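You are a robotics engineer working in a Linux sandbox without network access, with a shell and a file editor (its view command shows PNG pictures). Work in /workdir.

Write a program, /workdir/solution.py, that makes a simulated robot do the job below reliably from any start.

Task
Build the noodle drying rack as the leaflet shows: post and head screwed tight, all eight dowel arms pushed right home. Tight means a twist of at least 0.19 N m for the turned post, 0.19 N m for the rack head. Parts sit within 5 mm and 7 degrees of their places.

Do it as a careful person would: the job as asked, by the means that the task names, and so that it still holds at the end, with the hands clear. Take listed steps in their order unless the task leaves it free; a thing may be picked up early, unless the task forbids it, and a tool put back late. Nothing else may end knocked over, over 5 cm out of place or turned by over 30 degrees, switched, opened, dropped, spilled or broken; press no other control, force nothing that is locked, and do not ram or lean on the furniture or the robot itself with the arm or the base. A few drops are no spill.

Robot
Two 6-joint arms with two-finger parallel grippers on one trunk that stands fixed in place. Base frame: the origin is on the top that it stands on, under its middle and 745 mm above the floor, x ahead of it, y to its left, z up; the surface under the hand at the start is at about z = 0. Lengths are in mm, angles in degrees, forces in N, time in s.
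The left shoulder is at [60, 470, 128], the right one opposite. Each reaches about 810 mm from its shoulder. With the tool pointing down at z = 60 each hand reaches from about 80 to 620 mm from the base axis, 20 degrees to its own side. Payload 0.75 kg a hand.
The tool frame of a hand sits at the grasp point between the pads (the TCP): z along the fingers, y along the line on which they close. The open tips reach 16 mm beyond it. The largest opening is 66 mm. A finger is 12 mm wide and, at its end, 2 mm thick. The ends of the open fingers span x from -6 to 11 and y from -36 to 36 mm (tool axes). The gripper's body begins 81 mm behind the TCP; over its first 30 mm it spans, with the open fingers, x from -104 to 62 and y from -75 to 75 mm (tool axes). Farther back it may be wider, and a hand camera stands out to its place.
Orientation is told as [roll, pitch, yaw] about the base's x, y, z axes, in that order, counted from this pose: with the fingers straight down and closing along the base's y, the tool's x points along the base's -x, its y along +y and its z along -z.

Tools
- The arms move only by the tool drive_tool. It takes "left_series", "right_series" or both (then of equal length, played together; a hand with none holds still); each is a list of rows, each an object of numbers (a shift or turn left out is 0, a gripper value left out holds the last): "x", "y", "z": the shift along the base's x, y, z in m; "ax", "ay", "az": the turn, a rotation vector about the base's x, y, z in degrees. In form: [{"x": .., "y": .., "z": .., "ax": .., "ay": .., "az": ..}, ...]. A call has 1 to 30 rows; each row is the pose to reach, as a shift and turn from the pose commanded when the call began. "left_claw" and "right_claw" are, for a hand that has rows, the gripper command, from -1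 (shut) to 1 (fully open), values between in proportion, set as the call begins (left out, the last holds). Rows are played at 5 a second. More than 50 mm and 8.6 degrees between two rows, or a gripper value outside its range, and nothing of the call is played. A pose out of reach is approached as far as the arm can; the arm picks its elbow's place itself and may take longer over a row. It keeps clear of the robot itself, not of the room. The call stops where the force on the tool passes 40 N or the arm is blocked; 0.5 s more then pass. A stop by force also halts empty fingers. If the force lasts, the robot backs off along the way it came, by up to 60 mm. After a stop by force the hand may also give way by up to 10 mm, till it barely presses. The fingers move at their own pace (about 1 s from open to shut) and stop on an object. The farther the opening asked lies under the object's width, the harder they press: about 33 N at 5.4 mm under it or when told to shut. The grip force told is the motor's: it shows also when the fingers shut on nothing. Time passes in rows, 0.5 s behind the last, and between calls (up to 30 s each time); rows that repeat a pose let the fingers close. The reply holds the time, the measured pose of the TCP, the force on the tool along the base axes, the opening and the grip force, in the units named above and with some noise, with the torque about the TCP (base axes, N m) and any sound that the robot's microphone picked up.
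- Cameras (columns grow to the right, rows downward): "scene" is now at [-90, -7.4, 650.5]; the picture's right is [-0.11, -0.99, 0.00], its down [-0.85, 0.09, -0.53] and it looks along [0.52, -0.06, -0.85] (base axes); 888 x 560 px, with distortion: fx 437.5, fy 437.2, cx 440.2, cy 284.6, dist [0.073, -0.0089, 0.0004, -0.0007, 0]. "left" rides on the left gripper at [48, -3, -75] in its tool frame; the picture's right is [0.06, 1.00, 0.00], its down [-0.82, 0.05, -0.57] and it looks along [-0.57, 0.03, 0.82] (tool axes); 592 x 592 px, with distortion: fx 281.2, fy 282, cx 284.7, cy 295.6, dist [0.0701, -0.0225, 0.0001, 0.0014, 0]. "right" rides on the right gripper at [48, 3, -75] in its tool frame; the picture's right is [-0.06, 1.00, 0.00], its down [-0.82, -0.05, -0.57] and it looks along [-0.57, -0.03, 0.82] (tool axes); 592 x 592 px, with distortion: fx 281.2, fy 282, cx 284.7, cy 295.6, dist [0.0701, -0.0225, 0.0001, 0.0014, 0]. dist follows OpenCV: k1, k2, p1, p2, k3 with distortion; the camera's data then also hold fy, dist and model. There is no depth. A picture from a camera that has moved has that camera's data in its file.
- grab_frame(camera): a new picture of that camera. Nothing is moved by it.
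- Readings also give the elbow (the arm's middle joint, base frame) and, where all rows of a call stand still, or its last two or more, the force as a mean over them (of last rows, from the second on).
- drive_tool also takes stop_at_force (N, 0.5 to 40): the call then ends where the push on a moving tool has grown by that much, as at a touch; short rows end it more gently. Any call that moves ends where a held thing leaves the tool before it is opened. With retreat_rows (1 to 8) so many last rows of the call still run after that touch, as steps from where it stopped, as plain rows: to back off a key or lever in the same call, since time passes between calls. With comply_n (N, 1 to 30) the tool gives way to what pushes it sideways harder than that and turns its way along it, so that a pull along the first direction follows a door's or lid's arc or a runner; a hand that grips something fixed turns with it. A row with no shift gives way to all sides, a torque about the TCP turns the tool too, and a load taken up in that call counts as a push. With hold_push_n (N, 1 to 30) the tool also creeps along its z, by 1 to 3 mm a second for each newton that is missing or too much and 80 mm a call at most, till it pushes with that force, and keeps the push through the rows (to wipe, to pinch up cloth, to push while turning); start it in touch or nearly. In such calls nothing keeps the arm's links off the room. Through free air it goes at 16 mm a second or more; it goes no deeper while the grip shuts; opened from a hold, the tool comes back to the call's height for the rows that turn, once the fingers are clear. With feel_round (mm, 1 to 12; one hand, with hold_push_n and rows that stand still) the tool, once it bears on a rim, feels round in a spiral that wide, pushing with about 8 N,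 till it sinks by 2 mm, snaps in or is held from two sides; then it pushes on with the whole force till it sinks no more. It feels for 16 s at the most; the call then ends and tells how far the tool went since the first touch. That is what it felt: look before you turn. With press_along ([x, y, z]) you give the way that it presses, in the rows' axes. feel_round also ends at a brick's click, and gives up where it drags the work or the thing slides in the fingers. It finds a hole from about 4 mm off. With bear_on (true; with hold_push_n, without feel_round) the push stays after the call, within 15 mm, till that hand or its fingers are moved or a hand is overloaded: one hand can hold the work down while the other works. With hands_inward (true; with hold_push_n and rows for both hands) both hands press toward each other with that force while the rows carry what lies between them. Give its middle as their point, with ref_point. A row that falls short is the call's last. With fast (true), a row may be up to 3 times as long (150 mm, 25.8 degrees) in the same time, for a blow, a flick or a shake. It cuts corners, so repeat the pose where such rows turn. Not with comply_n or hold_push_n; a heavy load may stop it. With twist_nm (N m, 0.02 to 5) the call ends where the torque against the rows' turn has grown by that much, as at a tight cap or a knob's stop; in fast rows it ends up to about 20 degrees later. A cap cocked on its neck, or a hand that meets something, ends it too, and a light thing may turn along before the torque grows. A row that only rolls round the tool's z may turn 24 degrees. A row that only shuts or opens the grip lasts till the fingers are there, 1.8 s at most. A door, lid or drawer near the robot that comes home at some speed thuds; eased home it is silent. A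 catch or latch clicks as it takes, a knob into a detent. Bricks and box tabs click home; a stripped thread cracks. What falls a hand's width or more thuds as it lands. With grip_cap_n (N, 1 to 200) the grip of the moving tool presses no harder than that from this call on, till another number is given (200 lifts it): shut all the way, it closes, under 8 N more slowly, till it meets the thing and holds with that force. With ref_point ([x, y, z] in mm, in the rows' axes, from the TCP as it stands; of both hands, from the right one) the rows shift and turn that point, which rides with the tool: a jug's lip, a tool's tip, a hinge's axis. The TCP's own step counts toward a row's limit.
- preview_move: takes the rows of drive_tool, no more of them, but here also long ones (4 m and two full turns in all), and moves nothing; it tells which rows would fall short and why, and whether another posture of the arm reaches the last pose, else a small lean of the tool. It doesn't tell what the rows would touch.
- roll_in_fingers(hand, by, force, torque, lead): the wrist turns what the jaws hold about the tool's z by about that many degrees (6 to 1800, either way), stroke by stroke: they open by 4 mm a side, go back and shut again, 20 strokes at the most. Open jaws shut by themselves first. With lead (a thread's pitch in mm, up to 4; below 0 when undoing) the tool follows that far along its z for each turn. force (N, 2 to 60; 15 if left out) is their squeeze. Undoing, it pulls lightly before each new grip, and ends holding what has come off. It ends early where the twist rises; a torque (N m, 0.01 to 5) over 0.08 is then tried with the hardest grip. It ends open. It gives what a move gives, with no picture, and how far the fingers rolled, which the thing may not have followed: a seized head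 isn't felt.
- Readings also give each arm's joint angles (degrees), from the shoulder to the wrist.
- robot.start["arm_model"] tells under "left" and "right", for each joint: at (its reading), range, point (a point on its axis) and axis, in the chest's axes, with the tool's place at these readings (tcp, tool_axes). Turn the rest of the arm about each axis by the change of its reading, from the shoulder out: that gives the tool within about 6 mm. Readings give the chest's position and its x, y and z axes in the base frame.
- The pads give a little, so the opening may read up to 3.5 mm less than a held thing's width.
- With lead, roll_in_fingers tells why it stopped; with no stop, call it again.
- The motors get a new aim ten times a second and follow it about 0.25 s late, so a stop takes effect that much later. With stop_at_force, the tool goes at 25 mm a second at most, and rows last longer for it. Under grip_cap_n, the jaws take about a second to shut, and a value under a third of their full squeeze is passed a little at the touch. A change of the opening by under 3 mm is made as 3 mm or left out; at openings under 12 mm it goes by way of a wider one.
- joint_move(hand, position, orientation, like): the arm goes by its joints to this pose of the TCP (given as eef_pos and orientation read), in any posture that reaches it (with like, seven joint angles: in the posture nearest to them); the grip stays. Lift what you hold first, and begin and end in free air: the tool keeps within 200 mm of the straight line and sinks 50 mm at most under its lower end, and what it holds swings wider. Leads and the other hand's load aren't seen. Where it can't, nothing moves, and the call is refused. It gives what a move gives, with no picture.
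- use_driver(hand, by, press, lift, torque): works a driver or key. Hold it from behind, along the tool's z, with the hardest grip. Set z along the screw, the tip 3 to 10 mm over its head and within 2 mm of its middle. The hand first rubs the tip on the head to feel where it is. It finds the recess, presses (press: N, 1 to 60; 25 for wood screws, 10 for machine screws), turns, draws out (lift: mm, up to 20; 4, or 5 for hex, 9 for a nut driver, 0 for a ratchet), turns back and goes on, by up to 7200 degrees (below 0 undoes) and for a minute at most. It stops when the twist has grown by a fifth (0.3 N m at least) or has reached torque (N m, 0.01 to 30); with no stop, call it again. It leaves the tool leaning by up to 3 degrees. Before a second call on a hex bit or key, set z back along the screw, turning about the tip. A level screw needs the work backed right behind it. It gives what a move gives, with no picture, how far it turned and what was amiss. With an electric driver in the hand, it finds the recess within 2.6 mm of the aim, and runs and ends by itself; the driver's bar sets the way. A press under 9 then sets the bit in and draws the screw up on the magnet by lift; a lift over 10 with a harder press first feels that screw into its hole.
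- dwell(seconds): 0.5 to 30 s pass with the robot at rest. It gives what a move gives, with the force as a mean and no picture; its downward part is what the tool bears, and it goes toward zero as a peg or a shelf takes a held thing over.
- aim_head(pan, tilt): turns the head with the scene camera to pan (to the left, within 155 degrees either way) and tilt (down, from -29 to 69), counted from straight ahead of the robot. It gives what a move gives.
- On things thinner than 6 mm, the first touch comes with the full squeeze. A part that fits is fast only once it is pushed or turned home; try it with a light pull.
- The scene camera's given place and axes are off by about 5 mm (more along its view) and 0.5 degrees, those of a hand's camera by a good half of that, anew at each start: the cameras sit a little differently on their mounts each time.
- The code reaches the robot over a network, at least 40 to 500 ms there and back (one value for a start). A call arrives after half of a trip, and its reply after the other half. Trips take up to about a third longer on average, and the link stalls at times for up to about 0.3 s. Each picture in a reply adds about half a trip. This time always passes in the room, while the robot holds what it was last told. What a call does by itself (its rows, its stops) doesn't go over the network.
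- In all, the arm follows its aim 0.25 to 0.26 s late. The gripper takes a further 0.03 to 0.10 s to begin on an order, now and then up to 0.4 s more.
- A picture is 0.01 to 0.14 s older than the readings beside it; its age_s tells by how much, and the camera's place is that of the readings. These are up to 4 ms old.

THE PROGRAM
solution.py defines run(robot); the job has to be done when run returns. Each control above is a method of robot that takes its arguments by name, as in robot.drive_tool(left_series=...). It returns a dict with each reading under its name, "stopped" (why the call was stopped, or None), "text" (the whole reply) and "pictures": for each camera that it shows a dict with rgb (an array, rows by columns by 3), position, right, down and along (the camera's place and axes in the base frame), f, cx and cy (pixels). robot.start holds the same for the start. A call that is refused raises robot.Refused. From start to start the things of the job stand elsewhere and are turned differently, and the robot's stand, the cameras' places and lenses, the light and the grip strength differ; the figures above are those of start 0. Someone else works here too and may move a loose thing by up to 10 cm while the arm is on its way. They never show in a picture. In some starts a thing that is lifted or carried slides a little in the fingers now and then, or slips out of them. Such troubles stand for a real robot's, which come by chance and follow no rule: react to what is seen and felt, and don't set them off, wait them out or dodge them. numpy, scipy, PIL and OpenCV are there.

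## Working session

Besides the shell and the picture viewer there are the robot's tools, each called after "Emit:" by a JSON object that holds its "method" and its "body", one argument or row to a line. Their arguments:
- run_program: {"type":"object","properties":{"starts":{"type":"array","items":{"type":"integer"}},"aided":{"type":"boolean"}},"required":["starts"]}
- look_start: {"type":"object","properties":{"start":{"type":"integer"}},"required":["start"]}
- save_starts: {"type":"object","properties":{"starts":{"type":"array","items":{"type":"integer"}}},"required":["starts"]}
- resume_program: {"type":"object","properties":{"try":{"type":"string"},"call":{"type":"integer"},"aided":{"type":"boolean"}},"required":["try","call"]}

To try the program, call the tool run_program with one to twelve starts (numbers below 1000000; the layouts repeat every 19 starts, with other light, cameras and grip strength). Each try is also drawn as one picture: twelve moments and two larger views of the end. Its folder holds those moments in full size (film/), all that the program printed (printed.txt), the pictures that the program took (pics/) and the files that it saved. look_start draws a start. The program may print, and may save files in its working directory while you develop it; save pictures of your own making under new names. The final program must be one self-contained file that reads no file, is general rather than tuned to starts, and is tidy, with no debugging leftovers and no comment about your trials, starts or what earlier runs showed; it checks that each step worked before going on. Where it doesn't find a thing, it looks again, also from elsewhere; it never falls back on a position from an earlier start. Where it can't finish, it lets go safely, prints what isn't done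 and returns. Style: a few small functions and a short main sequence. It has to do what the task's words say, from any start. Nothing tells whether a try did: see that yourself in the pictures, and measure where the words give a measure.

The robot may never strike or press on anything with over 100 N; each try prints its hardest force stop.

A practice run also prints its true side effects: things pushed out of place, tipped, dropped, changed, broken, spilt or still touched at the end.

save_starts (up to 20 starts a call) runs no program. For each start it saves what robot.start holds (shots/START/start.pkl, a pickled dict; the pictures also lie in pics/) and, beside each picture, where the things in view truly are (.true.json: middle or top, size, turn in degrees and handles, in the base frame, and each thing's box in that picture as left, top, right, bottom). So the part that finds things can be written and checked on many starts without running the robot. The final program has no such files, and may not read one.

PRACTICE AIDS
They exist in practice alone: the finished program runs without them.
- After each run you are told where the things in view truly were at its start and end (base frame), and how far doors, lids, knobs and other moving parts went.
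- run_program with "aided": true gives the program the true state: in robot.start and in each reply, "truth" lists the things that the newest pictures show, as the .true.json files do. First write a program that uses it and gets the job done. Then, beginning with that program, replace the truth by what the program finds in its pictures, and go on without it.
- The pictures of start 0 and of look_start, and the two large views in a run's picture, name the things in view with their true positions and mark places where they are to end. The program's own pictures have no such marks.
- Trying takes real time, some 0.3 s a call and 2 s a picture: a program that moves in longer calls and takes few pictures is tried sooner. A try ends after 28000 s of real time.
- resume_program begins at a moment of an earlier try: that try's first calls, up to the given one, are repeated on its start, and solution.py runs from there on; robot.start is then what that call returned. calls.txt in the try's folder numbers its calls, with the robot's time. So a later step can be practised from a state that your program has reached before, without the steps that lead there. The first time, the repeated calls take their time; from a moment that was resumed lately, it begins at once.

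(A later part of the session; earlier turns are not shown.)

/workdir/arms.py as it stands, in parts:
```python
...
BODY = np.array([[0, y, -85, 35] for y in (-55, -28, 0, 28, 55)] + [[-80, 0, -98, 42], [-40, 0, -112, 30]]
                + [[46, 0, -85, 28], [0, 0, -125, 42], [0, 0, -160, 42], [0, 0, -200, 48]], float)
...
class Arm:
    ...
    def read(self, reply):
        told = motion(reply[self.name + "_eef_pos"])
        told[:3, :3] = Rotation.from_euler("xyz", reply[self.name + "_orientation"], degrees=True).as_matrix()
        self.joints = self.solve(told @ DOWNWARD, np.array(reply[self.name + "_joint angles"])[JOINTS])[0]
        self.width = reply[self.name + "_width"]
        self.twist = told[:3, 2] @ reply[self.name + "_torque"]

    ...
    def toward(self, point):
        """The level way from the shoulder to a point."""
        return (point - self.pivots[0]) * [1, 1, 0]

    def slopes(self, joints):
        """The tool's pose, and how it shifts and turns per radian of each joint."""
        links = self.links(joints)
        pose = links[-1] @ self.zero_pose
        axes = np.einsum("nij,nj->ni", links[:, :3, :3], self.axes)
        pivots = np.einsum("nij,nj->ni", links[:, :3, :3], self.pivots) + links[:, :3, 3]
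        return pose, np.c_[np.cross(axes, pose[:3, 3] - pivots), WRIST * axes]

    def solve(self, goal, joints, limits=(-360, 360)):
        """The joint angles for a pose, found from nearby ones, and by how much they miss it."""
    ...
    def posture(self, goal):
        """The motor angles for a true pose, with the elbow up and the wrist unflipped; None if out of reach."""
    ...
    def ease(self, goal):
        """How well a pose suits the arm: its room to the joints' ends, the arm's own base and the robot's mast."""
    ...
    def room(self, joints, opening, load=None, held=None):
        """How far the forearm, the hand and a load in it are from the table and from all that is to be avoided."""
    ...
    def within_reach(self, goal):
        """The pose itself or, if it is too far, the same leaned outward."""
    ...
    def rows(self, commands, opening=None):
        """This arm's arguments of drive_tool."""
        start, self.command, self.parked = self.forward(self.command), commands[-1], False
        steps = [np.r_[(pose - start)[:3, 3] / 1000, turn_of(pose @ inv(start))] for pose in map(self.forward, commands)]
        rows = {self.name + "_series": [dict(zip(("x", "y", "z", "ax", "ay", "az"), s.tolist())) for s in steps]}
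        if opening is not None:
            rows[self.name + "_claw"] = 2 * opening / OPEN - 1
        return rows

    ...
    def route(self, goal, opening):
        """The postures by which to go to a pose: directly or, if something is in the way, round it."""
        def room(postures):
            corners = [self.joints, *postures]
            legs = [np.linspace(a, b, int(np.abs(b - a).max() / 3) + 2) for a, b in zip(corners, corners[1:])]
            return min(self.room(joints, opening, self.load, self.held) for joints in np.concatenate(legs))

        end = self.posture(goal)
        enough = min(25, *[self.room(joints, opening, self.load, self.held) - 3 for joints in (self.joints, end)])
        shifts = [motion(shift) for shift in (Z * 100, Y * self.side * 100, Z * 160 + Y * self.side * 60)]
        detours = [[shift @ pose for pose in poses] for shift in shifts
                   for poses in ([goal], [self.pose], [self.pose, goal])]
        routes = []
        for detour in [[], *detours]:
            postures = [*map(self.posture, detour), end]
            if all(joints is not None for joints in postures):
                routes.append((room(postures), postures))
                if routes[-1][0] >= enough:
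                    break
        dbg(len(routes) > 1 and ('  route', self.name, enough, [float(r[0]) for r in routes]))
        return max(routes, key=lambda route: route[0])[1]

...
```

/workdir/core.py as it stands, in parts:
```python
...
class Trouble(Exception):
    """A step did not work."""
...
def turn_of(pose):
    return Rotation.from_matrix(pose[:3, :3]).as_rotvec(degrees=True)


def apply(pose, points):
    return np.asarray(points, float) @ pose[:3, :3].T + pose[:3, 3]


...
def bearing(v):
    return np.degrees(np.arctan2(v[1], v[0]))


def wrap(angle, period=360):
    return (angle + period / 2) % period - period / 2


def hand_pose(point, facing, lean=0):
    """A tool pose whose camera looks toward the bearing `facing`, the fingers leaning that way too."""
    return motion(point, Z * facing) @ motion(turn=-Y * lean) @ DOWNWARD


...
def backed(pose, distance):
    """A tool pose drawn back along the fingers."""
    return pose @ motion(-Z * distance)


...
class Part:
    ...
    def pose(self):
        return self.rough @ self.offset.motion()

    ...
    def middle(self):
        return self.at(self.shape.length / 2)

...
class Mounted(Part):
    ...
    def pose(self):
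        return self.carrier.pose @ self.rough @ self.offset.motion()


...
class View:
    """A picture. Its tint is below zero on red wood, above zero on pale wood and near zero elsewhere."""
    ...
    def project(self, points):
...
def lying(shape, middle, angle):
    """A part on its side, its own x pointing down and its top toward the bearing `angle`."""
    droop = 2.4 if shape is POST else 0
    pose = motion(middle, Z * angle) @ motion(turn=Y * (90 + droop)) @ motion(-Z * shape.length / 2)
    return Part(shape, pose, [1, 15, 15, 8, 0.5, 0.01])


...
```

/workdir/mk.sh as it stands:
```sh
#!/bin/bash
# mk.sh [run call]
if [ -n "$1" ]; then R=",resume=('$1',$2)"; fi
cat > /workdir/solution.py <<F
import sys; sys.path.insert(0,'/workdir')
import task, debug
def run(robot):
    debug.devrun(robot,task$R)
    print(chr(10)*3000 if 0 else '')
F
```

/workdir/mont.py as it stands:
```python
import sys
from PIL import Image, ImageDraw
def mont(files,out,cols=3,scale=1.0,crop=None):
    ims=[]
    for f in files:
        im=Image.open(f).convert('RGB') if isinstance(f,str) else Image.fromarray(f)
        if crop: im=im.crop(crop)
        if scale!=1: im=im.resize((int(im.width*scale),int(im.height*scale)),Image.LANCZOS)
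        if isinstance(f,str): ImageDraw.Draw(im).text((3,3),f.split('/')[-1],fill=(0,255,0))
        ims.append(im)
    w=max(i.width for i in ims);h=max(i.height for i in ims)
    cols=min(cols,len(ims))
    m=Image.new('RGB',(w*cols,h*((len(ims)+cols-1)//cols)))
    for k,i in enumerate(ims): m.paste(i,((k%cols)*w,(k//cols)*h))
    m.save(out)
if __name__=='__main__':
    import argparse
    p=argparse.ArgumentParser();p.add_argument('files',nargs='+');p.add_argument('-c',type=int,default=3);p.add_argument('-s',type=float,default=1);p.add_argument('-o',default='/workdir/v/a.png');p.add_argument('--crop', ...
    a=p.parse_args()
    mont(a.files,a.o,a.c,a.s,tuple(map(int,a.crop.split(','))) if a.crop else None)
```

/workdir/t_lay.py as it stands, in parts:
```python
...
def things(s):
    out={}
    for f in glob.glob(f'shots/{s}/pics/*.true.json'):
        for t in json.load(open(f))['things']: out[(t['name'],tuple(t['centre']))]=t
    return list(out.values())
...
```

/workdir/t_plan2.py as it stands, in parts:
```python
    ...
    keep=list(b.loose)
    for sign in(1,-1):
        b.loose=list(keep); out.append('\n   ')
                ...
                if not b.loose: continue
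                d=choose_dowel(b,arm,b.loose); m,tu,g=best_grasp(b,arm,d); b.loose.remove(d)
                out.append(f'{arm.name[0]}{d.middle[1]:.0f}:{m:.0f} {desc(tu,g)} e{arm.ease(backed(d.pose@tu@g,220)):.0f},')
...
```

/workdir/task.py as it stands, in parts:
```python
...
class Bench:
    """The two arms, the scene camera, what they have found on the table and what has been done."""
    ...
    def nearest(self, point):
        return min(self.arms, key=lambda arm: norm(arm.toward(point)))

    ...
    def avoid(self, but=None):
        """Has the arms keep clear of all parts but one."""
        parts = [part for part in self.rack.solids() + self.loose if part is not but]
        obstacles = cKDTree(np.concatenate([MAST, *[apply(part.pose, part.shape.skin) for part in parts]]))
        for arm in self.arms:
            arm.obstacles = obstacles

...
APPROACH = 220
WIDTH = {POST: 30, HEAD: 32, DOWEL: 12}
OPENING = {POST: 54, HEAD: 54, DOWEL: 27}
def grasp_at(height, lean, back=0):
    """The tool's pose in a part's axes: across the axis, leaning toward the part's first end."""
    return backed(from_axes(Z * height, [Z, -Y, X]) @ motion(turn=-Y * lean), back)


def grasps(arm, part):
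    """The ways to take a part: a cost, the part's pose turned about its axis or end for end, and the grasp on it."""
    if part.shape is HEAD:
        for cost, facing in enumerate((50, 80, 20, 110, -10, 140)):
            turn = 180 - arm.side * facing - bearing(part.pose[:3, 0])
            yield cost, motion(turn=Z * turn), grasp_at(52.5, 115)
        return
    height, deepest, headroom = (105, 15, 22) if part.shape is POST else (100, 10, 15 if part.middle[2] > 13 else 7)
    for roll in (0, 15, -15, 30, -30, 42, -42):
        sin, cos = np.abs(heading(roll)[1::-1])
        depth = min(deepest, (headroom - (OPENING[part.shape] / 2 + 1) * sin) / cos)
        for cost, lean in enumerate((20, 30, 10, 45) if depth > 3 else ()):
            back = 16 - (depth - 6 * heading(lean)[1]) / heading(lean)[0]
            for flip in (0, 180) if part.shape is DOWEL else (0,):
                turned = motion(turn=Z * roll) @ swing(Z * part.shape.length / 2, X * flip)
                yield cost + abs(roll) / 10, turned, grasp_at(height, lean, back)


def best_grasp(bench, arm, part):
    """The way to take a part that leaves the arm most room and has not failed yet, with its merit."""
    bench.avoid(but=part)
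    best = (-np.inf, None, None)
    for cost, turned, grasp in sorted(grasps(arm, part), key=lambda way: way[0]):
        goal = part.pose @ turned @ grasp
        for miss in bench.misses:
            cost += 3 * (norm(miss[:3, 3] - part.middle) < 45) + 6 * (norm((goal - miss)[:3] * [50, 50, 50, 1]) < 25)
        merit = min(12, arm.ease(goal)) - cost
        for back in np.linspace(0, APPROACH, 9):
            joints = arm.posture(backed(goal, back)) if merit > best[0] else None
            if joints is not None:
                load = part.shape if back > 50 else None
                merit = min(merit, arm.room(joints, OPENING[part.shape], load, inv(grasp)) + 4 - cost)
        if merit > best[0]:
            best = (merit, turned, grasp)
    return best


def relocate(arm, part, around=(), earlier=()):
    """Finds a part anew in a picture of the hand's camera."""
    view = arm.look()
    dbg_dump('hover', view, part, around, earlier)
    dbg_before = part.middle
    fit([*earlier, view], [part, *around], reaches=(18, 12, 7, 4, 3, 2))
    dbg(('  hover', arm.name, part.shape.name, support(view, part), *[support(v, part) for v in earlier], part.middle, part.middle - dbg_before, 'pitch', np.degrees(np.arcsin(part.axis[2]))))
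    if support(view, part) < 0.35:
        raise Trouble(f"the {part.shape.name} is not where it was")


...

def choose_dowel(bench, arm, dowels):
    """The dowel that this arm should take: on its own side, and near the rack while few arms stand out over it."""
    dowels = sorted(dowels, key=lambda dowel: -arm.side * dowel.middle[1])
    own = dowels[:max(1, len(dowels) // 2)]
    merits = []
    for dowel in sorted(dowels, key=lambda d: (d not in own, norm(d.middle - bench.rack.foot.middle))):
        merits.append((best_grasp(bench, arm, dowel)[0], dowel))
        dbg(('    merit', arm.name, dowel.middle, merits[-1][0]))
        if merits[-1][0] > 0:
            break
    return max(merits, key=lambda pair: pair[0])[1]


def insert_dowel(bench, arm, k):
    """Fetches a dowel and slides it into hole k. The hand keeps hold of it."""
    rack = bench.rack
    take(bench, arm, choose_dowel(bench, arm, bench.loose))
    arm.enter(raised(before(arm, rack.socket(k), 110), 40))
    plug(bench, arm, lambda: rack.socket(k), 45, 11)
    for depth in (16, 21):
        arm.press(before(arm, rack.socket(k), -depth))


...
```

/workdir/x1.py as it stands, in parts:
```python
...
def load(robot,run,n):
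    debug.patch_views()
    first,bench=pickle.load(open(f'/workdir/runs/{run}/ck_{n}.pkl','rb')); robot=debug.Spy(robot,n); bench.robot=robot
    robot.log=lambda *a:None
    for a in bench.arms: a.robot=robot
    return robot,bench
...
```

```bash
cd /workdir && cat > t6.py <<'E'
from task import *
from t_lay import things
import pickle
class Rb: start=pickle.load(open(f'/workdir/shots/0/start.pkl','rb'))
b=Bench(Rb); L,R=b.arms; print(R.limits)
def show(arm,goal):
    j=arm.posture(goal); c,r=apply(goal,BODY[:,:3]),BODY[:,3]
    print('   ',j, (norm(arm.toward(c),axis=1)-r).min()/2-40)
for p in([320,-270,52],[270,-363,52]):
  for f in(20,50,80):
    g=hand_pose(p,f,25); print(p,f); show(R,g); show(R,backed(g,110)); show(R,backed(g,220))
for s in (2,9,13):
  for t in things(s):
    if t['name']=='dowel arm' and abs(t['centre'][1])<270:
        d=lying(DOWEL,np.array(t['centre'],float),wrap(t['yaw'],180)+180); arm=b.nearest(d.middle); g=d.pose@grasp_at(100,20,9); print(s,d.middle,bearing(-d.axis)); show(arm,g); show(arm,backed(g,110)); show(arm,backed(g,220))
for s in (0,12,14,18): print([ (t['name'],t['centre'],t['size'],t['yaw']) for t in things(s) if 'leaf' in t['name'] or 'head' in t['name'] or 'sem' in t['name']])
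E
python t6.py
```

```text
[[-172. -101.    5. -172. -102. -172.]
 [ 172.   67.  175.  172.  123.  172.]]
[320, -270, 52] 20
    [ 43.5  -6.5 138.3 -21.9  26.8  41.1] 60.37564409644597
    [ 48.6 -26.2 133.8 -15.   51.1  35.8] 39.47309492104752
    [ 56.2 -36.6 121.2 -14.9  75.3  37.4] 19.81306211666913
[320, -270, 52] 50
    [ 33.4  -7.  138.8  16.6  25.1 -30.3] 59.063643238814805
    [ 29.6 -27.2 134.5  11.1  49.7 -25.9] 37.0123185996989
    [ 23.8 -38.2 122.1  11.2  73.7 -27.3] 15.64222630779524
[320, -270, 52] 80
    [ 25.5  -2.6 133.8  33.4  38.6 -79.1] 71.82203378882741
    [ 16.7 -17.9 127.2  25.4  61.4 -73.8] 57.775536879429794
    [  6.3 -24.3 113.1  24.   84.3 -74.7] 43.072319438686336
[270, -363, 52] 20
    [ 30.9 -26.3 155.7 -10.3  26.5  19.1] 12.054690636741668
    [ 35.6 -49.9 146.4  -7.6  59.6  18.1] -10.58511617648719
    [ 47.  -57.7 129.5 -11.1  85.7  25.6] -32.3369120172009
[270, -363, 52] 50
    [ 15.3 -24.1 154.2  27.1  31.9 -55.6] 16.615456635653388
    [  3.1 -45.  144.5  20.   64.3 -53.1] -1.0660629786898141
    [-16.7 -50.2 127.4  22.8  92.2 -63.7] -13.969244557694495
[270, -363, 52] 80
    [  7.  -16.3 148.   34.2  45.9 -96.7] 27.580838081843808
    [ -6.6 -30.2 136.6  26.   73.8 -94.1] 15.405342441515813
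    [-20.7 -31.9 118.4  24.7  97.6 -98.3] 9.374482315892891
2 [172. 252.  20.] -9.000000000000007
    [ 85.3 -11.7 148.3 -29.4  42.4  98. ] 26.189839962238906
    [ 95.9 -27.1 137.1 -21.2  70.2  94.2] 18.081988393162888
    [106.8 -30.4 119.3 -19.8  93.7  96.9] 14.117038374875222
2 [165. 208.  20.] -9.000000000000007
    [ 87.7  -4.  139.9 -28.9  43.8  99.7] 45.834650974694654
    [ 96.5 -17.9 129.9 -21.5  68.5  95.5] 39.387952222117946
    [105.4 -21.8 112.9 -19.8  91.1  96.3] 36.33078406948303
2 [ 236. -227.   20.] 19.999999999999996
    [ 67.9  -7.5 143.9 -27.6  33.1  69.8] 49.36636371048861
    [ 75.8 -26.  136.3 -19.1  59.6  64. ] 37.7219332758316
    [ 85.5 -33.3 121.1 -18.2  83.9  66. ] 23.58298094510323
2 [ 251. -268.   20.] 19.999999999999996
    [ 59.3 -13.1 149.6 -25.4  30.3  59.8] 34.28851347249271
    [ 67.4 -33.6 141.4 -16.9  59.6  54.4] 20.585377994390882
    [ 78.3 -41.1 125.4 -16.9  85.1  58.2] 9.1878133287276
9 [274. 224.  20.] -29.00000000000001
    [ 56.9  -5.6 141.8 -20.2  27.5  44.6] 54.76935375240292
    [ 61.9 -25.6 136.  -13.4  53.3  39.3] 38.53384964055296
    [ 68.6 -35.3 122.3 -12.9  77.6  40.6] 23.33806050642933
9 [253. 186.  20.] -29.00000000000001
    [ 65.4  -1.7 137.2 -23.6  30.4  55.3] 66.3873838460361
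    [ 70.9 -20.1 131.7 -16.3  54.3  49.8] 51.78796157611866
    [ 77.9 -29.3 118.5 -15.3  77.8  50.4] 38.56973133072445
9 [233. 149.  20.] -29.00000000000001
    [ 72.1   2.6 131.6 -25.   33.5  62.5] 80.0304671669872
    [ 77.7 -14.1 126.5 -18.1  55.6  57.4] 66.92889727204013
    [ 84.5 -22.7 113.7 -16.7  78.   57.4] 54.900473810823655
9 [211. 109.  20.] -29.00000000000001
    [ 78.    7.6 124.5 -25.2  37.2  67.8] 96.5447073725241
    [ 83.5  -7.4 119.7 -19.3  57.3  63.4] 84.07330160816369
    [ 89.8 -15.4 107.3 -17.7  78.6  62.9] 70.58433046090047
13 [279. 231.  20.] 3.9999999999999987
    [ 63.4   0.4 134.4 -28.8  40.9  88.6] 65.31326141335687
    [ 71.  -14.  126.4 -21.5  64.   83.9] 55.273093630913024
    [ 79.2 -19.6 111.1 -19.9  86.3  84.1] 47.66729375025733
13 [282. 188.  20.] 3.9999999999999987
    [ 66.4   6.7 125.9 -27.6  43.9  89.9] 83.30879988515633
    [ 73.1  -6.2 118.4 -21.6  64.8  85.9] 74.64355901849768
    [ 80.2 -11.5 103.6 -19.9  86.   85.2] 68.21570233911693
13 [285. 143.  20.] 3.9999999999999987
    [ 68.9  13.1 116.3 -26.2  47.6  90.2] 103.04644070638778
    [ 74.8   1.6 109.2 -21.4  66.6  86.9] 95.5121389905035
    [ 81.   -3.1  94.6 -19.9  86.9  85.8] 90.00588223177314
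13 [ 278. -255.   20.] 17.99999999999999
    [ 55.7  -8.  144.4 -24.7  29.9  57.8] 48.07358586295436
    [ 62.5 -27.6 137.5 -16.6  56.7  52. ] 33.88050737670774
    [ 71.3 -36.1 122.8 -16.1  81.4  54. ] 21.489264589348053
[('rack head', [327.0, -314.0, 28.0], [90.0, 90.0, 55.0], -118.0), ('rack leaflet', [524.0, -404.0, 133.0], [420.0, 193.0, 265.0], -90.0)]
[('rack head', [320.0, -270.0, 28.0], [90.0, 90.0, 55.0], 180.0), ('rack leaflet', [481.0, -376.0, 133.0], [420.0, 193.0, 265.0], -89.0)]
[('rack head', [328.0, -265.0, 28.0], [90.0, 90.0, 55.0], -179.0), ('rack leaflet', [486.0, -410.0, 133.0], [420.0, 193.0, 265.0], -90.0)]
[('rack head', [418.0, -258.0, 28.0], [90.0, 90.0, 55.0], -179.0), ('rack leaflet', [588.0, -407.0, 133.0], [420.0, 193.0, 265.0], -90.0)]
```

```bash
cd /workdir && cat > t6.py <<'E'
from task import *
import pickle
from scipy.optimize import least_squares
class Rb: start=pickle.load(open(f'/workdir/shots/0/start.pkl','rb'))
b=Bench(Rb); v=View(Rb.start['pictures']['scene'],b.mount)
for px,z in(((511,223),3),((737,200),3),((517,37),265),((770,20),265)):
    print(px,least_squares(lambda p:v.project(np.array([[p[0],p[1],z]]))[0]-px,[400,-300]).x)
E
python t6.py
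```

```text
(511, 223) [ 429.7 -198.3]
(737, 200) [ 435.8 -633.4]
(517, 37) [ 579.2 -198. ]
(770, 20) [ 564.2 -582.8]
```

```bash
cd /workdir && python - <<'E'
s=open('arms.py').read()
s=s.replace('''                return pose
        raise Trouble(f"the {self.name} hand cannot reach {goal[:3, 3].round()}")
''','''                return pose
        return goal
''')
s=s.replace('''        end = self.posture(goal)
        enough''','''        end = self.posture(goal)
        if end is None:
            raise Trouble(f"the {self.name} hand cannot reach {goal[:3, 3].round()}")
        enough''')
s=s.replace('''        steps = [np.r_[(pose - start)[:3, 3] / 1000, turn_of(pose @ inv(start))] for pose in map(self.forward, commands)]
''','''        poses = map(self.forward, commands)
        steps = [np.r_[(pose - start)[:3, 3] / 1000, turn_of(pose @ inv(start))] for pose in poses]
''')
open('arms.py','w').write(s)
s=open('task.py').read()
old=s[s.index('def best_grasp'):s.index('def relocate')]
new='''def best_grasp(bench, arm, part):
    """The way to take a part that leaves the arm most room and has not failed yet, with its merit."""
    def margins(goal, held):
        yield arm.ease(goal)
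        for back in np.linspace(APPROACH, 0, 9):
            pose = arm.within_reach(backed(goal, back))
            yield arm.ease(pose) + 6 - norm(turn_of(pose @ inv(goal)))
            yield arm.room(arm.posture(pose), OPENING[part.shape], part.shape if back > 50 else None, held) + 4

    bench.avoid(but=part)
    best = (-60, None, None)
    for cost, turned, grasp in sorted(grasps(arm, part), key=lambda way: way[0]):
        goal = part.pose @ turned @ grasp
        cost += goal[:3, 0] @ arm.toward(part.middle) > 0
        for miss in bench.misses:
            cost += 3 * (norm(miss[:3, 3] - part.middle) < 45) + 6 * (norm((goal - miss)[:3] * [50, 50, 50, 1]) < 25)
        merit = 12 - cost
        for margin in margins(goal, inv(grasp)) if merit > best[0] else ():
            merit = min(merit, margin - cost)
            if merit <= best[0]:
                break
        if merit > best[0]:
            best = (merit, turned, grasp)
    return best


'''
s=s.replace(old,new)
s=s.replace('''        goal = part.pose @ turned @ grasp
        dbg(('  grasp', arm.name, shape.name, merit, goal[:3, 3], 'z', goal[:3, 2] * 10, 'x', goal[:3, 0] * 10))
        bench.misses.append(goal)
        if merit < -40:
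            raise Trouble(f"the {arm.name} hand cannot get at the {shape.name}")
''','''        if grasp is None:
            raise Trouble(f"the {arm.name} hand cannot get at the {shape.name}")
        goal = part.pose @ turned @ grasp
        dbg(('  grasp', arm.name, shape.name, merit, goal[:3, 3], 'z', goal[:3, 2] * 10, 'x', goal[:3, 0] * 10))
        bench.misses.append(goal)
''')
old=s[s.index('def choose_dowel'):s.index('def insert_dowel')]
new='''def choose_dowel(bench, arm):
    """The dowel that this arm should take: on its own side, and near the rack while few arms stand out over it."""
    centre = bench.rack.foot.middle
    dowels = sorted(bench.loose, key=lambda dowel: -arm.side * dowel.middle[1])
    own = [dowel for dowel in dowels[:(len(dowels) + 1) // 2] if arm.side * (dowel.middle - centre)[1] > -50]
    merits = []
    for dowel in sorted(dowels, key=lambda dowel: (dowel not in own, norm(dowel.middle - centre))):
        merits.append((best_grasp(bench, arm, dowel)[0], dowel))
        dbg(('    merit', arm.name, dowel.middle, merits[-1][0]))
        if merits[-1][0] > 0:
            break
    return max(merits, key=lambda pair: pair[0])[1]


'''
s=s.replace(old,new).replace('choose_dowel(bench, arm, bench.loose)','choose_dowel(bench, arm)')
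open('task.py','w').write(s)
s=open('t_plan2.py').read().replace('choose_dowel(b,arm,b.loose)','choose_dowel(b,arm)').replace('for sign in(1,-1)','for sign in(1,-1)[s%2:][:1]')
open('t_plan2.py','w').write(s)
E
timeout 560 python t_plan2.py
```

```text
0 [250.  32.] 8 post 12 r0 l20 cl99 e25; head 11 r-100 l115 cl18 e25; 
    l196:12 r0 l20f e25, r-180:12 r0 l20f e25, l241:11 r0 l20 e18, r-223:12 r0 l20f e25, l283:12 r0 l20f e16, r-266:12 r0 l20f e17, l326:11 r0 l20 e18, r-309:11 r0 l20 e18, 2s
1 [214.  32.] 8 post 12 r0 l20 cl99 e25; head 11 r-100 l115 cl66 e25; 
    l183:12 r0 l20f e25, r-112:11 r0 l20 e18, l228:12 r0 l20f e25, r-155:11 r0 l20 e20, l271:12 r0 l20f e7, r-198:12 r0 l20f e25, l313:11 r0 l20 e16, r-241:12 r0 l20f e25, 2s
2 [268.  41.] 8 post 12 r0 l20 cl99 e25; head 12 r-130 l115 cl7 e25; 
    l208:12 r0 l20f e25, r-227:12 r0 l20f e24, l252:12 r0 l20f e14, r-268:10 r-15 l20f e25, l295:11 r0 l20 e17, r-308:10 r-15 l20f e21, l337:10 r0 l20 e12, r-348:10 r-15 l20f e9, 2s
3 [214. -20.] 8 post 11 r0 l20 cl99 e13; head 11 r-100 l115 cl24 e25; 
    l181:12 r0 l20f e25, r-186:12 r0 l20f e25, l225:12 r0 l20f e25, r-227:12 r0 l20f e25, l266:11 r0 l20 e18, r-269:11 r0 l20 e19, l308:11 r0 l20 e17, r-310:11 r0 l20 e18, 1s
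4 [245. -58.] 8 head 12 r-130 l115 cl13 e25; 
    l163:12 r0 l20f e22, r-254:12 r0 l20f e25, l206:12 r0 l20f e25, r-289:12 r0 l20f e25, l247:12 r0 l20f e25, r-324:12 r0 l20f e25, l287:12 r0 l20f e25, r-360:11 r0 l20 e20, 2s
5 [242. -28.] 8 post 10 r-15 l20 cl75 e18; head 11 r-100 l115 cl42 e9; 
    l198:12 r0 l20f e24, r-214:12 r0 l20f e25, l235:11 r0 l20 e16, r-257:12 r0 l20f e24, l271:11 r0 l20 e13, r-300:11 r0 l20 e20, l306:10 r15 l20 e11, r-343:9 r-15 l20 e14, 2s
6 [252.  39.] 8 post 12 r0 l20 cl99 e25; head 11 r-100 l115 cl11 e25; 
    l192:12 r0 l20f e25, r-215:12 r0 l20f e24, l236:11 r0 l20 e20, r-256:11 r0 l20 e16, l278:12 r0 l20f e25, r-297:11 r0 l20 e14, l320:11 r0 l20 e19, r-337:10 r-15 l20 e11, 1s
7 [218.  20.] 8 post -20 r15 l10 cl99 e-100; head 12 r-130 l115 cl37 e25; 
    l228:12 r0 l20f e14, r-178:12 r0 l20f e19, l270:11 r0 l20 e13, r-220:12 r0 l20f e25, l310:10 r15 l20f e9, r-263:12 r0 l20f e25, l349:10 r15 l20 e11, r-305:11 r0 l20 e20, 5s
8 [264.  54.] 8 post 12 r0 l20 cl99 e25; head 12 r-130 l115 cl21 e25; 
    l269:12 r0 l20f e11, r-161:12 r0 l20f e25, l313:10 r15 l20f e25, r-204:12 r0 l20f e25, l355:10 r15 l20f e8, r-247:12 r0 l20f e18, l397:10 r15 l20 e10, r-289:11 r0 l20 e15, 2s
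9 [214. -68.] 8 post -23 r42 l10 cl78 e-100; head 12 r-130 l115 cl34 e25; 
    l109:12 r0 l20f e25, r-332:10 r-15 l20 e10, l149:12 r0 l20f e25, r-373:10 r-15 l20 e11, l186:10 r15 l20f e25, r-413:9 r15 l20 e10, l224:10 r15 l20f e25, r-454:10 r15 l20 e11, 4s
10 [218.  20.] 8 post 12 r0 l20 cl99 e25; head 11 r-100 l115 cl19 e18; 
    l206:12 r0 l20f e17, r-163:12 r0 l20f e17, l243:11 r0 l20 e15, r-206:12 r0 l20f e25, l278:10 r15 l20f e13, r-249:12 r0 l20f e25, l314:10 r15 l20 e11, r-292:11 r0 l20 e19, 2s
11 [230. -24.] 8 post 10 r15 l20 cl99 e19; head 11 r-100 l115 cl41 e25; 
    l210:12 r0 l20f e19, r-216:12 r0 l20f e25, l250:10 r15 l20f e25, r-257:11 r0 l20 e21, l288:10 r15 l20f e15, r-297:12 r0 l20f e25, l326:10 r15 l20 e9, r-338:11 r0 l20 e19, 2s
12 [218.  20.] 8 post 10 r15 l20 cl99 e25; head 11 r-100 l115 cl-20 e25; 
    l207:12 r0 l20f e25, r-205:12 r0 l20f e25, l249:11 r0 l20 e16, r-245:12 r0 l20f e25, l290:11 r0 l20 e15, r-285:12 r0 l20f e23, l330:10 r15 l20 e11, r-325:10 r0 l30 e16, 2s
13 [276. -54.] 8 post 7 r15 l10 cl99 e9; head 12 r-130 l115 cl99 e25; 
    l143:12 r0 l20f e25, r-255:10 r-15 l20f e25, l188:12 r0 l20f e25, r-295:10 r-15 l20f e25, l231:12 r0 l20f e25, r-336:10 r-15 l20f e23, l274:12 r0 l20f e25, r-377:10 r-15 l20f e10, 2s
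14 [210. -21.] 8 post 11 r0 l20 cl99 e25; head 11 r-100 l115 cl-21 e25; 
    l168:12 r0 l20f e19, r-228:12 r0 l20f e12, l212:12 r0 l20f e25, r-266:11 r0 l20 e16, l255:12 r0 l20f e25, r-305:10 r-15 l20 e10, l298:11 r0 l20 e19, r-344:10 r-15 l20 e12, 2s
15 [218.  20.] 8 post 8 r-15 l10 cl99 e6; head 12 r-130 l115 cl22 e25; 
    l144:12 r0 l20f e18, r-140:12 r0 l20f e25, l189:12 r0 l20f e25, r-183:12 r0 l20f e25, l232:12 r0 l20f e25, r-226:12 r0 l20f e25, l275:12 r0 l20f e9, r-268:12 r0 l20f e25, 2s
16 [209.  18.] 8 post 11 r0 l20 cl99 e25; head 11 r-100 l115 cl74 e25; 
    l193:12 r0 l20f e25, r-149:12 r0 l20f e25, l237:12 r0 l20f e25, r-191:12 r0 l20f e25, l279:12 r0 l20f e25, r-234:12 r0 l20f e25, l320:11 r0 l20 e19, r-277:12 r0 l20f e20, 2s
17 [227.  17.] 8 post 12 r0 l20 cl99 e25; head 11 r-100 l115 cl0 e25; 
    l171:12 r0 l20f e25, r-196:12 r0 l20 e25, l216:12 r0 l20f e25, r-234:12 r0 l20 e25, l259:12 r0 l20f e23, r-273:12 r0 l20 e23, l302:10 r15 l20f e15, r-311:10 r0 l20f e20, 1s
18 [266. -40.] 8 post 12 r0 l20 cl99 e25; head 11 r-100 l115 cl-9 e25; 
    l193:12 r0 l20f e22, r-244:10 r-15 l20f e25, l237:12 r0 l20f e25, r-278:10 r-15 l20f e14, l280:12 r0 l20f e23, r-312:10 r0 l10f e14, l322:11 r0 l20 e19, r-346:10 r15 l20f e15, 2s
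```

```bash
cd /workdir && python - <<'E'
s=open('task.py').read()
s=s.replace("yield arm.ease(pose) + 6 - norm(turn_of(pose @ inv(goal)))","yield min(12, arm.ease(pose) + 6) - norm(turn_of(pose @ inv(goal))) / 8")
s=s.replace("if depth > 3 else ()","if depth > 0.28 * WIDTH[part.shape] else ()")
open('task.py','w').write(s)
E
timeout 560 python t_plan2.py 5 7 9 11 13 15 | grep post; ./mk.sh
```

```text
5 [242. -28.] 8 post 10 r-15 l20 cl75 e18; head 11 r-100 l115 cl42 e9; 
7 [218.  20.] 8 post 3 r15 l10 cl99 e-100; head 12 r-130 l115 cl37 e25; 
9 [214. -68.] 8 post -3 r0 l10 cl10 e-100; head 12 r-130 l115 cl34 e25; 
11 [230. -24.] 8 post 10 r0 l20 cl99 e-100; head 11 r-100 l115 cl41 e25; 
13 [276. -54.] 8 post 7 r15 l10 cl99 e9; head 12 r-130 l115 cl99 e25; 
15 [218.  20.] 8 post 8 r-15 l10 cl99 e6; head 12 r-130 l115 cl22 e25; 
```

Emit:
{"method": "run_program", "body": {
  "starts": [1,9,7,12],
  "aided": true
}}

```text
start 1: the program ran to its end; ended at 1312 s after 822 calls; force stops 0; side effects: none; picture: runs/035_start1/film.png
truly, at the start (base frame, mm): noodle rack foot middle [203.0, 40.0, 20.0], turned 87.0 degrees; dowel arm middle [191.0, 313.0, 20.0], turned -7.0 degrees; dowel arm middle [186.0, 271.0, 20.0], turned -7.0 degrees; dowel arm middle [181.0, 228.0, 20.0], turned -7.0 degrees; dowel arm middle [176.0, 183.0, 20.0], turned -7.0 degrees; dowel arm middle [166.0, -112.0, 20.0], turned -6.0 degrees; dowel arm middle [161.0, -155.0, 20.0], turned -6.0 degrees; dowel arm middle [157.0, -198.0, 20.0], turned -6.0 degrees; dowel arm middle [152.0, -241.0, 20.0], turned -6.0 degrees; turned post middle [562.0, 317.0, 23.0], turned -145.0 degrees; rack head middle [338.0, -219.0, 28.0], turned 172.0 degrees; dowel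 rest middle [159.0, -177.0, 10.0], turned -96.0 degrees; rack leaflet middle [587.0, -374.0, 133.0], turned -88.0 degrees; dowel rest middle [184.0, 248.0, 10.0], turned -97.0 degrees
truly, at the end (base frame, mm): noodle rack foot middle [234.0, 34.0, 20.0], turned 122.0 degrees; dowel arm middle [238.0, 132.0, 214.0], turned 87.0 degrees; dowel arm middle [307.0, 100.0, 214.0], turned -138.0 degrees; dowel arm middle [332.0, 29.0, 214.0], turned 176.0 degrees; dowel arm middle [300.0, -39.0, 214.0], turned 131.0 degrees; dowel arm middle [167.0, 107.0, 214.0], turned 132.0 degrees; dowel arm middle [135.0, 37.0, 214.0], turned 178.0 degrees; dowel arm middle [162.0, -34.0, 214.0], turned 43.0 degrees; dowel arm middle [230.0, -64.0, 214.0], turned 88.0 degrees; turned post middle [234.0, 34.0, 121.0], turned 110.0 degrees; rack head middle [234.0, 34.0, 229.0], turned 43.0 degrees; fine semolina bag middle [615.0, 520.0, 85.0], turned -80.0 degrees; rack leaflet middle [587.0, -374.0, 133.0], turned -88.0 degrees
6.  14.]
[780]   sight right [-5.1 -2.9  1.4] [-0.5 -3.1 -1.8] [ 0.2  0.5 -0.   0.1 -0.   0. ] 0.69 0.54 rack 0.44 0.72 [234.1  34.1 201.5] origin [232.2 -11.7 216.1]
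[780]   plugged 1.59 0.82
[781]      T noodle rack foot [233, 35, 20] yaw 122 tilt 0 [0, 40] 
[781]      T dowel arm [236, 132, 217] yaw 89 tilt 15 [209, 225] r 98.0 az 88
[781]      T dowel arm [305, 101, 214] yaw -138 tilt 15 [203, 225] r 98.4 az 43
[781]      T dowel arm [166, 106, 214] yaw 133 tilt 15 [203, 225] r 98.4 az 133
[781]      T dowel arm [135, 37, 214] yaw 178 tilt 15 [203, 225] r 98.0 az 178
[781]      T dowel arm [162, -34, 214] yaw 44 tilt 15 [203, 225] r 98.3 az -136
[781]      T dowel arm [229, -127, 221] yaw 87 tilt 12 [214, 229] r 161.0 az -91
[781]      T turned post [233, 34, 121] yaw 110 tilt 0 [26, 215] 
[781]      T rack head [233, 34, 229] yaw 44 tilt 0 [201, 256] 
[784]     guesses [119. 111. 105. 107. 106. 119. 108.  22.]
[784]   sight right [2.5 2.7 0.2] [0.2 0.7 1.5] [-0.1  0.   0.3 -0.1 -0.   0.1] 0.67 0.5 rack 0.88 0.71 [234.4  33.8 201.5] origin [234.2 -57.2 214. ]
[785]      T dowel arm [332, 30, 214] yaw 177 tilt 15 [203, 225] r 99.1 az -2
[785]      T dowel arm [300, -39, 214] yaw 131 tilt 15 [203, 225] r 99.1 az -47
[785]      T dowel arm [228, -125, 213] yaw 88 tilt 12 [206, 221] r 159.1 az -92
[790]   guided 0.46 1.86
[793]   pressed 1.24 -10.86
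[795]     guesses [106.  95.  99.  87. 103. 105.  87.  26.]
[795]   sight right [-0.1  0.8  0.2] [0.  0.3 0.2] [ 0.5  0.2  0.1 -0.1 -0.1  0.1] 0.67 0.38 rack 0.77 0.74 [234.4  33.4 201.8] origin [234.1  -0.5 216.4]
[795]   plugged 1.7 -11.1
[796]      T dowel arm [230, -71, 217] yaw 88 tilt 12 [210, 224] r 105.0 az -92
[798]     push 0 [  1.8 -21.2] [  1.6 -21.1]
[799]     push 4 [  2.6 -21.3] [  3.7 -21. ]
[800]     push 8 [  4.  -21.7] [  3.5 -21.7]
[801]     push 0 [  1.1 -21.4] [  1.  -21.8]
== step 4 call 805 t 1275.5 cpu 92
[812]   rack [234.9  33.3  -0.1] 0.62 0.56 0.74 [234.7  33.3  25.9] [235.   33.5 201.4]
[812]     yaw 42.87 42 [235.1  33.4 201.4] [(0, 0.9), (1, 0.93), (2, 0.99), (3, 0.67), (4, 1.0), (5, 0.97), (6, 0.94), (7, 0.57)]
[812]   loose []
[813]      T dowel arm [238, 132, 214] yaw 87 tilt 15 [203, 225] r 98.1 az 88
[813]      T dowel arm [307, 100, 214] yaw -138 tilt 15 [203, 225] r 98.4 az 42
[813]      T dowel arm [230, -64, 214] yaw 88 tilt 16 [203, 225] r 98.1 az -92
[822]   inspected [(43, 1.1), (88, 1.2), (133, 1.1), (178, 0.7), (-137, 1.2), (-92, 0.8), (-47, 1.2), (-2, 1.4)]
BUILT

start 9: the program ran to its end; ended at 1306 s after 775 calls; force stops 2, the hardest at 40 N; side effects: none; picture: runs/035_start9/film.png
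truly, at the start (base frame, mm): noodle rack foot middle [321.0, -138.0, 20.0], turned 1.0 degrees; dowel arm middle [274.0, 224.0, 20.0], turned -29.0 degrees; dowel arm middle [253.0, 186.0, 20.0], turned -29.0 degrees; dowel arm middle [233.0, 149.0, 20.0], turned -29.0 degrees; dowel arm middle [211.0, 109.0, 20.0], turned -29.0 degrees; dowel arm middle [217.0, -332.0, 20.0], turned 18.0 degrees; dowel arm middle [231.0, -373.0, 20.0], turned 18.0 degrees; dowel arm middle [244.0, -413.0, 20.0], turned 18.0 degrees; dowel arm middle [258.0, -454.0, 20.0], turned 18.0 degrees; turned post middle [565.0, 297.0, 23.0], turned 62.0 degrees; rack head middle [393.0, -388.0, 28.0], turned 179.0 degrees; fine semolina bag middle [615.0, 420.0, 85.0], turned -80.0 degrees; dowel rest middle [238.0, -394.0, 10.0], turned -72.0 degrees; rack leaflet middle [591.0, -514.0, 133.0], turned -88.0 degrees; dowel rest middle [243.0, 167.0, 10.0], turned -119.0 degrees
truly, at the end (base frame, mm): noodle rack foot middle [216.0, -68.0, 20.0], turned 118.0 degrees; dowel arm middle [217.0, 30.0, 214.0], turned -91.0 degrees; dowel arm middle [147.0, 2.0, 214.0], turned -46.0 degrees; dowel arm middle [117.0, -67.0, 214.0], turned -1.0 degrees; dowel arm middle [145.0, -137.0, 214.0], turned 45.0 degrees; dowel arm middle [286.0, 1.0, 214.0], turned 45.0 degrees; dowel arm middle [314.0, -68.0, 214.0], turned 0.0 degrees; dowel arm middle [284.0, -139.0, 214.0], turned -45.0 degrees; dowel arm middle [215.0, -167.0, 214.0], turned -90.0 degrees; turned post middle [216.0, -68.0, 121.0], turned 92.0 degrees; rack head middle [216.0, -68.0, 229.0], turned -1.0 degrees; dowel rest middle [237.0, -393.0, 10.0], turned -71.0 degrees; rack leaflet middle [591.0, -514.0, 133.0],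 turned -88.0 degrees; fine semolina bag middle [613.0, 427.0, 85.0], turned -83.0 degrees
 [-0.2 -0.1  0.2] [ 0.6 -1.2 -0.1 -0.  -0.1 -0. ] 0.66 0.62 rack 0.58 0.73 [212.  -71.2 201.2] origin [214.8  21.2 216.1]
[702]      T dowel arm [218, 90, 218] yaw -91 tilt 24 [210, 226] r 158.0 az 89
[707]   guided 0.77 3.67
[710]   pressed 0.74 -10.99
[712]     guesses [133. 114. 108. 104. 120. 133. 115.   8.]
[712]   sight left [ 1.4 -0.4  0.3] [-0.2  0.7  0.1] [ 0.5 -0.9 -0.3  0.1  0.   0.1] 0.81 0.52 rack 0.52 0.73 [212.2 -71.3 201. ] origin [213.5 -36.9 215.2]
[712]   plugged 1.98 -10.65
[713]      T dowel arm [217, 36, 218] yaw -91 tilt 22 [209, 226] r 104.0 az 89
[714]     merit right [ 254.2 -457.6   20. ] 9.5
[714]   grasp right dowel 9.5 [ 280.9 -450.4   26.8] z [-4.   1.2 -9.1] x [ 8.6  3.9 -3.3]
[718]   hover right dowel 0.96 0.69 [ 255.5 -456.5   20.5] [1.4 1.1 0.5] pitch 0.09
[718]   grasp right dowel 9.5 [ 282.3 -449.4   27.4] z [-4.   1.2 -9.1] x [ 8.6  3.8 -3.3]
[719]      T dowel arm [217, 30, 218] yaw -91 tilt 20 [210, 226] r 98.0 az 89
[723]   hover right dowel 0.99 [ 254.5 -456.8   20.1] [-1.  -0.4 -0.4] pitch 0.09
[725]   hover right dowel 0.97 [ 254.  -456.4   20. ] [-0.5  0.4 -0.1] pitch 0.05
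[728]   closed in [-0.1 -0.4  0.2]
[737]     guesses [128. 115. 109. 110. 105. 128. 110.  13.]
[737]   sight right [-1.4 -0.3 -0.5] [-0.2 -0.2 -0.2] [-0.2  0.  -0.3  0.1  0.  -0.1] 0.7 0.57 rack 0.71 0.75 [212.1 -71.6 201.2] origin [ 211.2 -160.4  216.8]
[738]      T dowel arm [212, -226, 213] yaw -91 tilt 20 [205, 221] r 158.0 az -91
[743]   guided 0.89 2.67
[746]   pressed 0.73 -9.9
[748]     guesses [121. 110. 107.  98. 111. 121. 104.  32.]
[748]   sight right [-0. -0.  0.] [-0.2 -0.2  0.1] [ 0.4 -0.  -0.1 -0.  -0.2  0. ] 0.76 0.42 rack 0.58 0.74 [211.8 -71.6 201.4] origin [ 211.3 -106.8  216.5]
[748]   plugged 1.05 -9.76
[749]      T dowel arm [214, -171, 218] yaw -91 tilt 19 [210, 225] r 103.0 az -91
[751]     push 0 [  1.8 -22.2] [  1.7 -20.6]
[752]     push 4 [  1.8 -22.1] [  4.4 -21. ]
[753]     push 8 [  1.9 -22.3] [  4.6 -21.2]
[754]     push 0 [  1.6 -22.2] [  1.6 -21.2]
== step 4 call 758 t 1269.2 cpu 103
[765]   rack [212.7 -71.8  -0.1] 0.48 0.4 0.74 [212.4 -71.7  25.9] [212.  -71.7 201.4]
[765]     yaw 44.18 44 [212.2 -71.6 201.3] [(0, 0.94), (1, 1.0), (2, 1.0), (3, 0.78), (4, 0.97), (5, 1.0), (6, 0.88), (7, 0.93)]
[765]   loose []
[766]      T dowel arm [215, -167, 214] yaw -90 tilt 15 [203, 225] r 99.0 az -91
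[775]   inspected [(44, 1.0), (89, 0.2), (134, 0.2), (179, 0.2), (-136, 0.6), (-91, 0.9), (-46, 0.9), (-1, 1.2)]
BUILT

start 7: the program ran to its end; ended at 2419 s after 1357 calls; force stops 12, the hardest at 52 N; side effects: nr post is still touched; picture: runs/035_start7/film.png
truly, at the start (base frame, mm): noodle rack foot middle [227.0, 10.0, 20.0], turned 68.0 degrees; dowel arm middle [224.0, 349.0, 20.0], turned -22.0 degrees; dowel arm middle [208.0, 310.0, 20.0], turned -22.0 degrees; dowel arm middle [192.0, 270.0, 20.0], turned -22.0 degrees; dowel arm middle [174.0, 228.0, 20.0], turned -22.0 degrees; dowel arm middle [166.0, -178.0, 20.0], turned -9.0 degrees; dowel arm middle [159.0, -220.0, 20.0], turned -9.0 degrees; dowel arm middle [152.0, -263.0, 20.0], turned -9.0 degrees; dowel arm middle [146.0, -305.0, 20.0], turned -9.0 degrees; turned post middle [516.0, 237.0, 23.0], turned -16.0 degrees; rack head middle [400.0, -331.0, 28.0], turned -168.0 degrees; dowel rest middle [156.0, -242.0, 10.0], turned -99.0 degrees; dowel rest middle [199.0, 289.0, 10.0], turned -112.0 degrees; rack leaflet middle [597.0, -395.0, 133.0], turned -89.0 degrees
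truly, at the end (base frame, mm): noodle rack foot middle [226.0, 20.0, 20.0], turned 66.0 degrees; dowel arm middle [224.0, 349.0, 20.0], turned -22.0 degrees; dowel arm middle [208.0, 310.0, 20.0], turned -22.0 degrees; dowel arm middle [192.0, 270.0, 20.0], turned -22.0 degrees; dowel arm middle [174.0, 228.0, 20.0], turned -22.0 degrees; dowel arm middle [166.0, -178.0, 20.0], turned -9.0 degrees; dowel arm middle [159.0, -220.0, 20.0], turned -9.0 degrees; dowel arm middle [152.0, -263.0, 20.0], turned -9.0 degrees; dowel arm middle [146.0, -305.0, 20.0], turned -9.0 degrees; turned post middle [548.0, 241.0, 101.0], turned 117.0 degrees; rack head middle [400.0, -331.0, 28.0], turned -168.0 degrees; fine semolina bag middle [615.0, 520.0, 85.0], turned -80.0 degrees; dowel rest middle [199.0, 289.0, 10.0], turned -112.0 degrees; rack leaflet middle [597.0, -395.0, 133.0], turned -89.0 degrees
242, 339, 336] yaw 46 tilt 6 [238, 434] 
[1309]      T turned post [315, 274, 346] yaw -52 tilt 12 [246, 446] 
[1313]      T turned post [187, 196, 333] yaw 137 tilt 6 [236, 431] 
[1316]      T turned post [271, 545, 315] yaw -114 tilt 9 [216, 414] 
[1321]      T turned post [269, 546, 315] yaw -114 tilt 8 [216, 414] 
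Trouble: the post is nowhere to be seen
[1335]   ! stopped in row 10 (left hand): the force on the tool passed its limit at 52 N (the readings are from after the stop); the commanded pose is now the me
Trouble: a move was stopped: stopped in row 10 (left hand): the force on the tool passed its limit at 52 N (the readings are from after the stop); the commanded pose is now the measured one
[1340]   ! stopped in row 4 (left hand): the force on the tool passed its limit at 42 N (the readings are from after the stop); the commanded pose is now the mea
Trouble: a move was stopped: stopped in row 4 (left hand): the force on the tool passed its limit at 42 N (the readings are from after the stop); the commanded pose is now the measured one
[1344]   ! stopped in row 5 (left hand): the force on the tool passed its limit at 40 N (the readings are from after the stop); the commanded pose is now the mea
Trouble: a move was stopped: stopped in row 5 (left hand): the force on the tool passed its limit at 40 N (the readings are from after the stop); the commanded pose is now the measured one
[1348]   ! stopped in row 11 (left hand): the force on the tool passed its limit at 51 N (the readings are from after the stop); the commanded pose is now the me
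Trouble: a move was stopped: stopped in row 11 (left hand): the force on the tool passed its limit at 51 N (the readings are from after the stop); the commanded pose is now the measured one
[1352]   ! stopped in row 10 (left hand): the force on the tool passed its limit at 50 N (the readings are from after the stop); the commanded pose is now the me
Trouble: a move was stopped: stopped in row 10 (left hand): the force on the tool passed its limit at 50 N (the readings are from after the stop); the commanded pose is now the measured one
[1357]   ! stopped in row 4 (left hand): the force on the tool passed its limit at 41 N (the readings are from after the stop); the commanded pose is now the mea
Trouble: a move was stopped: stopped in row 4 (left hand): the force on the tool passed its limit at 41 N (the readings are from after the stop); the commanded pose is now the measured one
Not done screwing on the post

start 12: the program ran to its end; ended at 1297 s after 839 calls; force stops 0; side effects: none; picture: runs/035_start12/film.png
truly, at the start (base frame, mm): noodle rack foot middle [217.0, 10.0, 20.0], turned 136.0 degrees; dowel arm middle [182.0, 330.0, 20.0], turned -20.0 degrees; dowel arm middle [167.0, 290.0, 20.0], turned -20.0 degrees; dowel arm middle [152.0, 249.0, 20.0], turned -20.0 degrees; dowel arm middle [137.0, 207.0, 20.0], turned -20.0 degrees; dowel arm middle [186.0, -205.0, 20.0], turned -21.0 degrees; dowel arm middle [171.0, -245.0, 20.0], turned -21.0 degrees; dowel arm middle [155.0, -285.0, 20.0], turned -21.0 degrees; dowel arm middle [139.0, -325.0, 20.0], turned -21.0 degrees; turned post middle [415.0, 338.0, 23.0], turned 64.0 degrees; rack head middle [320.0, -270.0, 28.0], turned 180.0 degrees; rack leaflet middle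 [481.0, -376.0, 133.0], turned -89.0 degrees; dowel rest middle [163.0, -266.0, 10.0], turned -111.0 degrees; dowel rest middle [159.0, 269.0, 10.0], turned -110.0 degrees
truly, at the end (base frame, mm): noodle rack foot middle [213.0, 19.0, 20.0], turned -90.0 degrees; dowel arm middle [215.0, 117.0, 214.0], turned 89.0 degrees; dowel arm middle [145.0, 90.0, 214.0], turned 134.0 degrees; dowel arm middle [114.0, 20.0, 214.0], turned 179.0 degrees; dowel arm middle [143.0, -52.0, 214.0], turned 46.0 degrees; dowel arm middle [283.0, 88.0, 214.0], turned -135.0 degrees; dowel arm middle [312.0, 18.0, 214.0], turned -180.0 degrees; dowel arm middle [282.0, -52.0, 214.0], turned 134.0 degrees; dowel arm middle [212.0, -80.0, 214.0], turned -91.0 degrees; turned post middle [213.0, 19.0, 121.0], turned -161.0 degrees; rack head middle [213.0, 19.0, 229.0], turned -46.0 degrees; fine semolina bag middle [515.0, 520.0, 85.0], turned -80.0 degrees; rack leaflet middle [481.0, -376.0, 133.0], turned -89.0 degrees; dowel rest middle [159.0, 269.0, 10.0], turned -110.0 degrees
rm [215, 176, 214] yaw 90 tilt 22 [205, 222] r 157.0 az 89
[770]   guided 0.36 3.75
[773]   pressed 0.13 -11.55
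[775]     guesses [125. 117. 118. 113. 118. 121. 110.  14.]
[775]   sight left [ 2.1 -1.  -0.4] [-0.1  0.9 -0. ] [ 0.4 -0.8 -0.   0.   0.   0.1] 0.78 0.49 rack 0.24 0.72 [218.7  20.9 201.1] origin [220.1  54.  214.9]
[775]   plugged 2.53 -11.91
[776]      T dowel arm [213, 122, 218] yaw 90 tilt 20 [210, 226] r 103.0 az 90
[777]     merit right [ 147.3 -320.9   20. ] 11.0
[777]   grasp right dowel 11.0 [ 172.9 -331.2   27.1] z [-3.2  1.3 -9.4] x [ 8.7 -3.5 -3.4]
[780]   hover right dowel 1.0 0.96 [ 147.1 -320.7   20.5] [-0.2  0.3  0.4] pitch -0.1
[780]   grasp right dowel 11.0 [ 172.7 -330.9   27.6] z [-3.2  1.3 -9.4] x [ 8.7 -3.5 -3.4]
[781]      T dowel arm [214, 117, 217] yaw 90 tilt 19 [210, 225] r 98.0 az 89
[784]   hover right dowel 1.0 [ 146.7 -321.2   20.3] [-0.4 -0.5 -0.2] pitch -0.35
[786]   hover right dowel 0.96 [ 146.5 -321.3   20. ] [-0.2 -0.1 -0.3] pitch -0.28
[789]   closed in [-0.1 -0.9 -0.6]
[798]     guesses [129. 114. 108. 108. 111. 128. 112.  16.]
[798]   sight right [-0.1 -0.  -1.4] [ 0.  -0.5 -0.1] [ 0.2  0.7  0.5  0.1 -0.1 -0. ] 0.64 0.65 rack 0.8 0.72 [218.7  20.9 201.2] origin [218.3 -67.4 218.7]
[799]      T dowel arm [212, -138, 217] yaw -90 tilt 11 [210, 224] r 156.0 az -90
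[799]      T dowel rest [164, -262, 10] yaw -112 tilt 0 [0, 20] 
[807]   guided 1.5 3.59
[810]   pressed 0.56 -9.17
[812]     guesses [123. 111. 123. 107. 113. 123. 111.  30.]
[812]   sight right [1.1 0.1 0.6] [-0.   0.3 -0. ] [ 0.5  0.8  0.3  0.  -0.2 -0. ] 0.73 0.49 rack 0.63 0.72 [218.7  20.8 201.4] origin [218.5 -15.5 216.7]
[812]   plugged 0.77 -8.67
[813]      T dowel arm [212, -86, 218] yaw -90 tilt 12 [211, 225] r 104.0 az -91
[815]     push 0 [  2.  -21.8] [  0.7 -20.9]
[816]     push 4 [  2.9 -21.9] [  2.2 -20.9]
[817]     push 8 [  3.1 -22.8] [  2.5 -22. ]
[818]     push 0 [  2.9 -23.1] [  1.  -21.9]
== step 4 call 822 t 1262.0 cpu 96
[829]   rack [220.2  21.   -0.1] 0.62 0.52 0.69 [220.   20.9  25.9] [218.8  20.9 201.4]
[829]     yaw -0.63 0 [219.2  20.9 201.3] [(0, 0.85), (1, 0.88), (2, 0.97), (3, 0.99), (4, 0.63), (5, 1.0), (6, 1.0), (7, 0.96)]
[829]   loose []
[830]      T dowel arm [145, 90, 214] yaw 134 tilt 15 [203, 225] r 98.3 az 134
[830]      T dowel arm [212, -80, 214] yaw -91 tilt 15 [203, 225] r 99.0 az -91
[839]   inspected [(-1, 1.1), (44, 1.3), (89, 0.7), (134, 0.5), (179, 0.8), (-136, 1.2), (-91, 0.5), (-46, 1.2)]
BUILT
```

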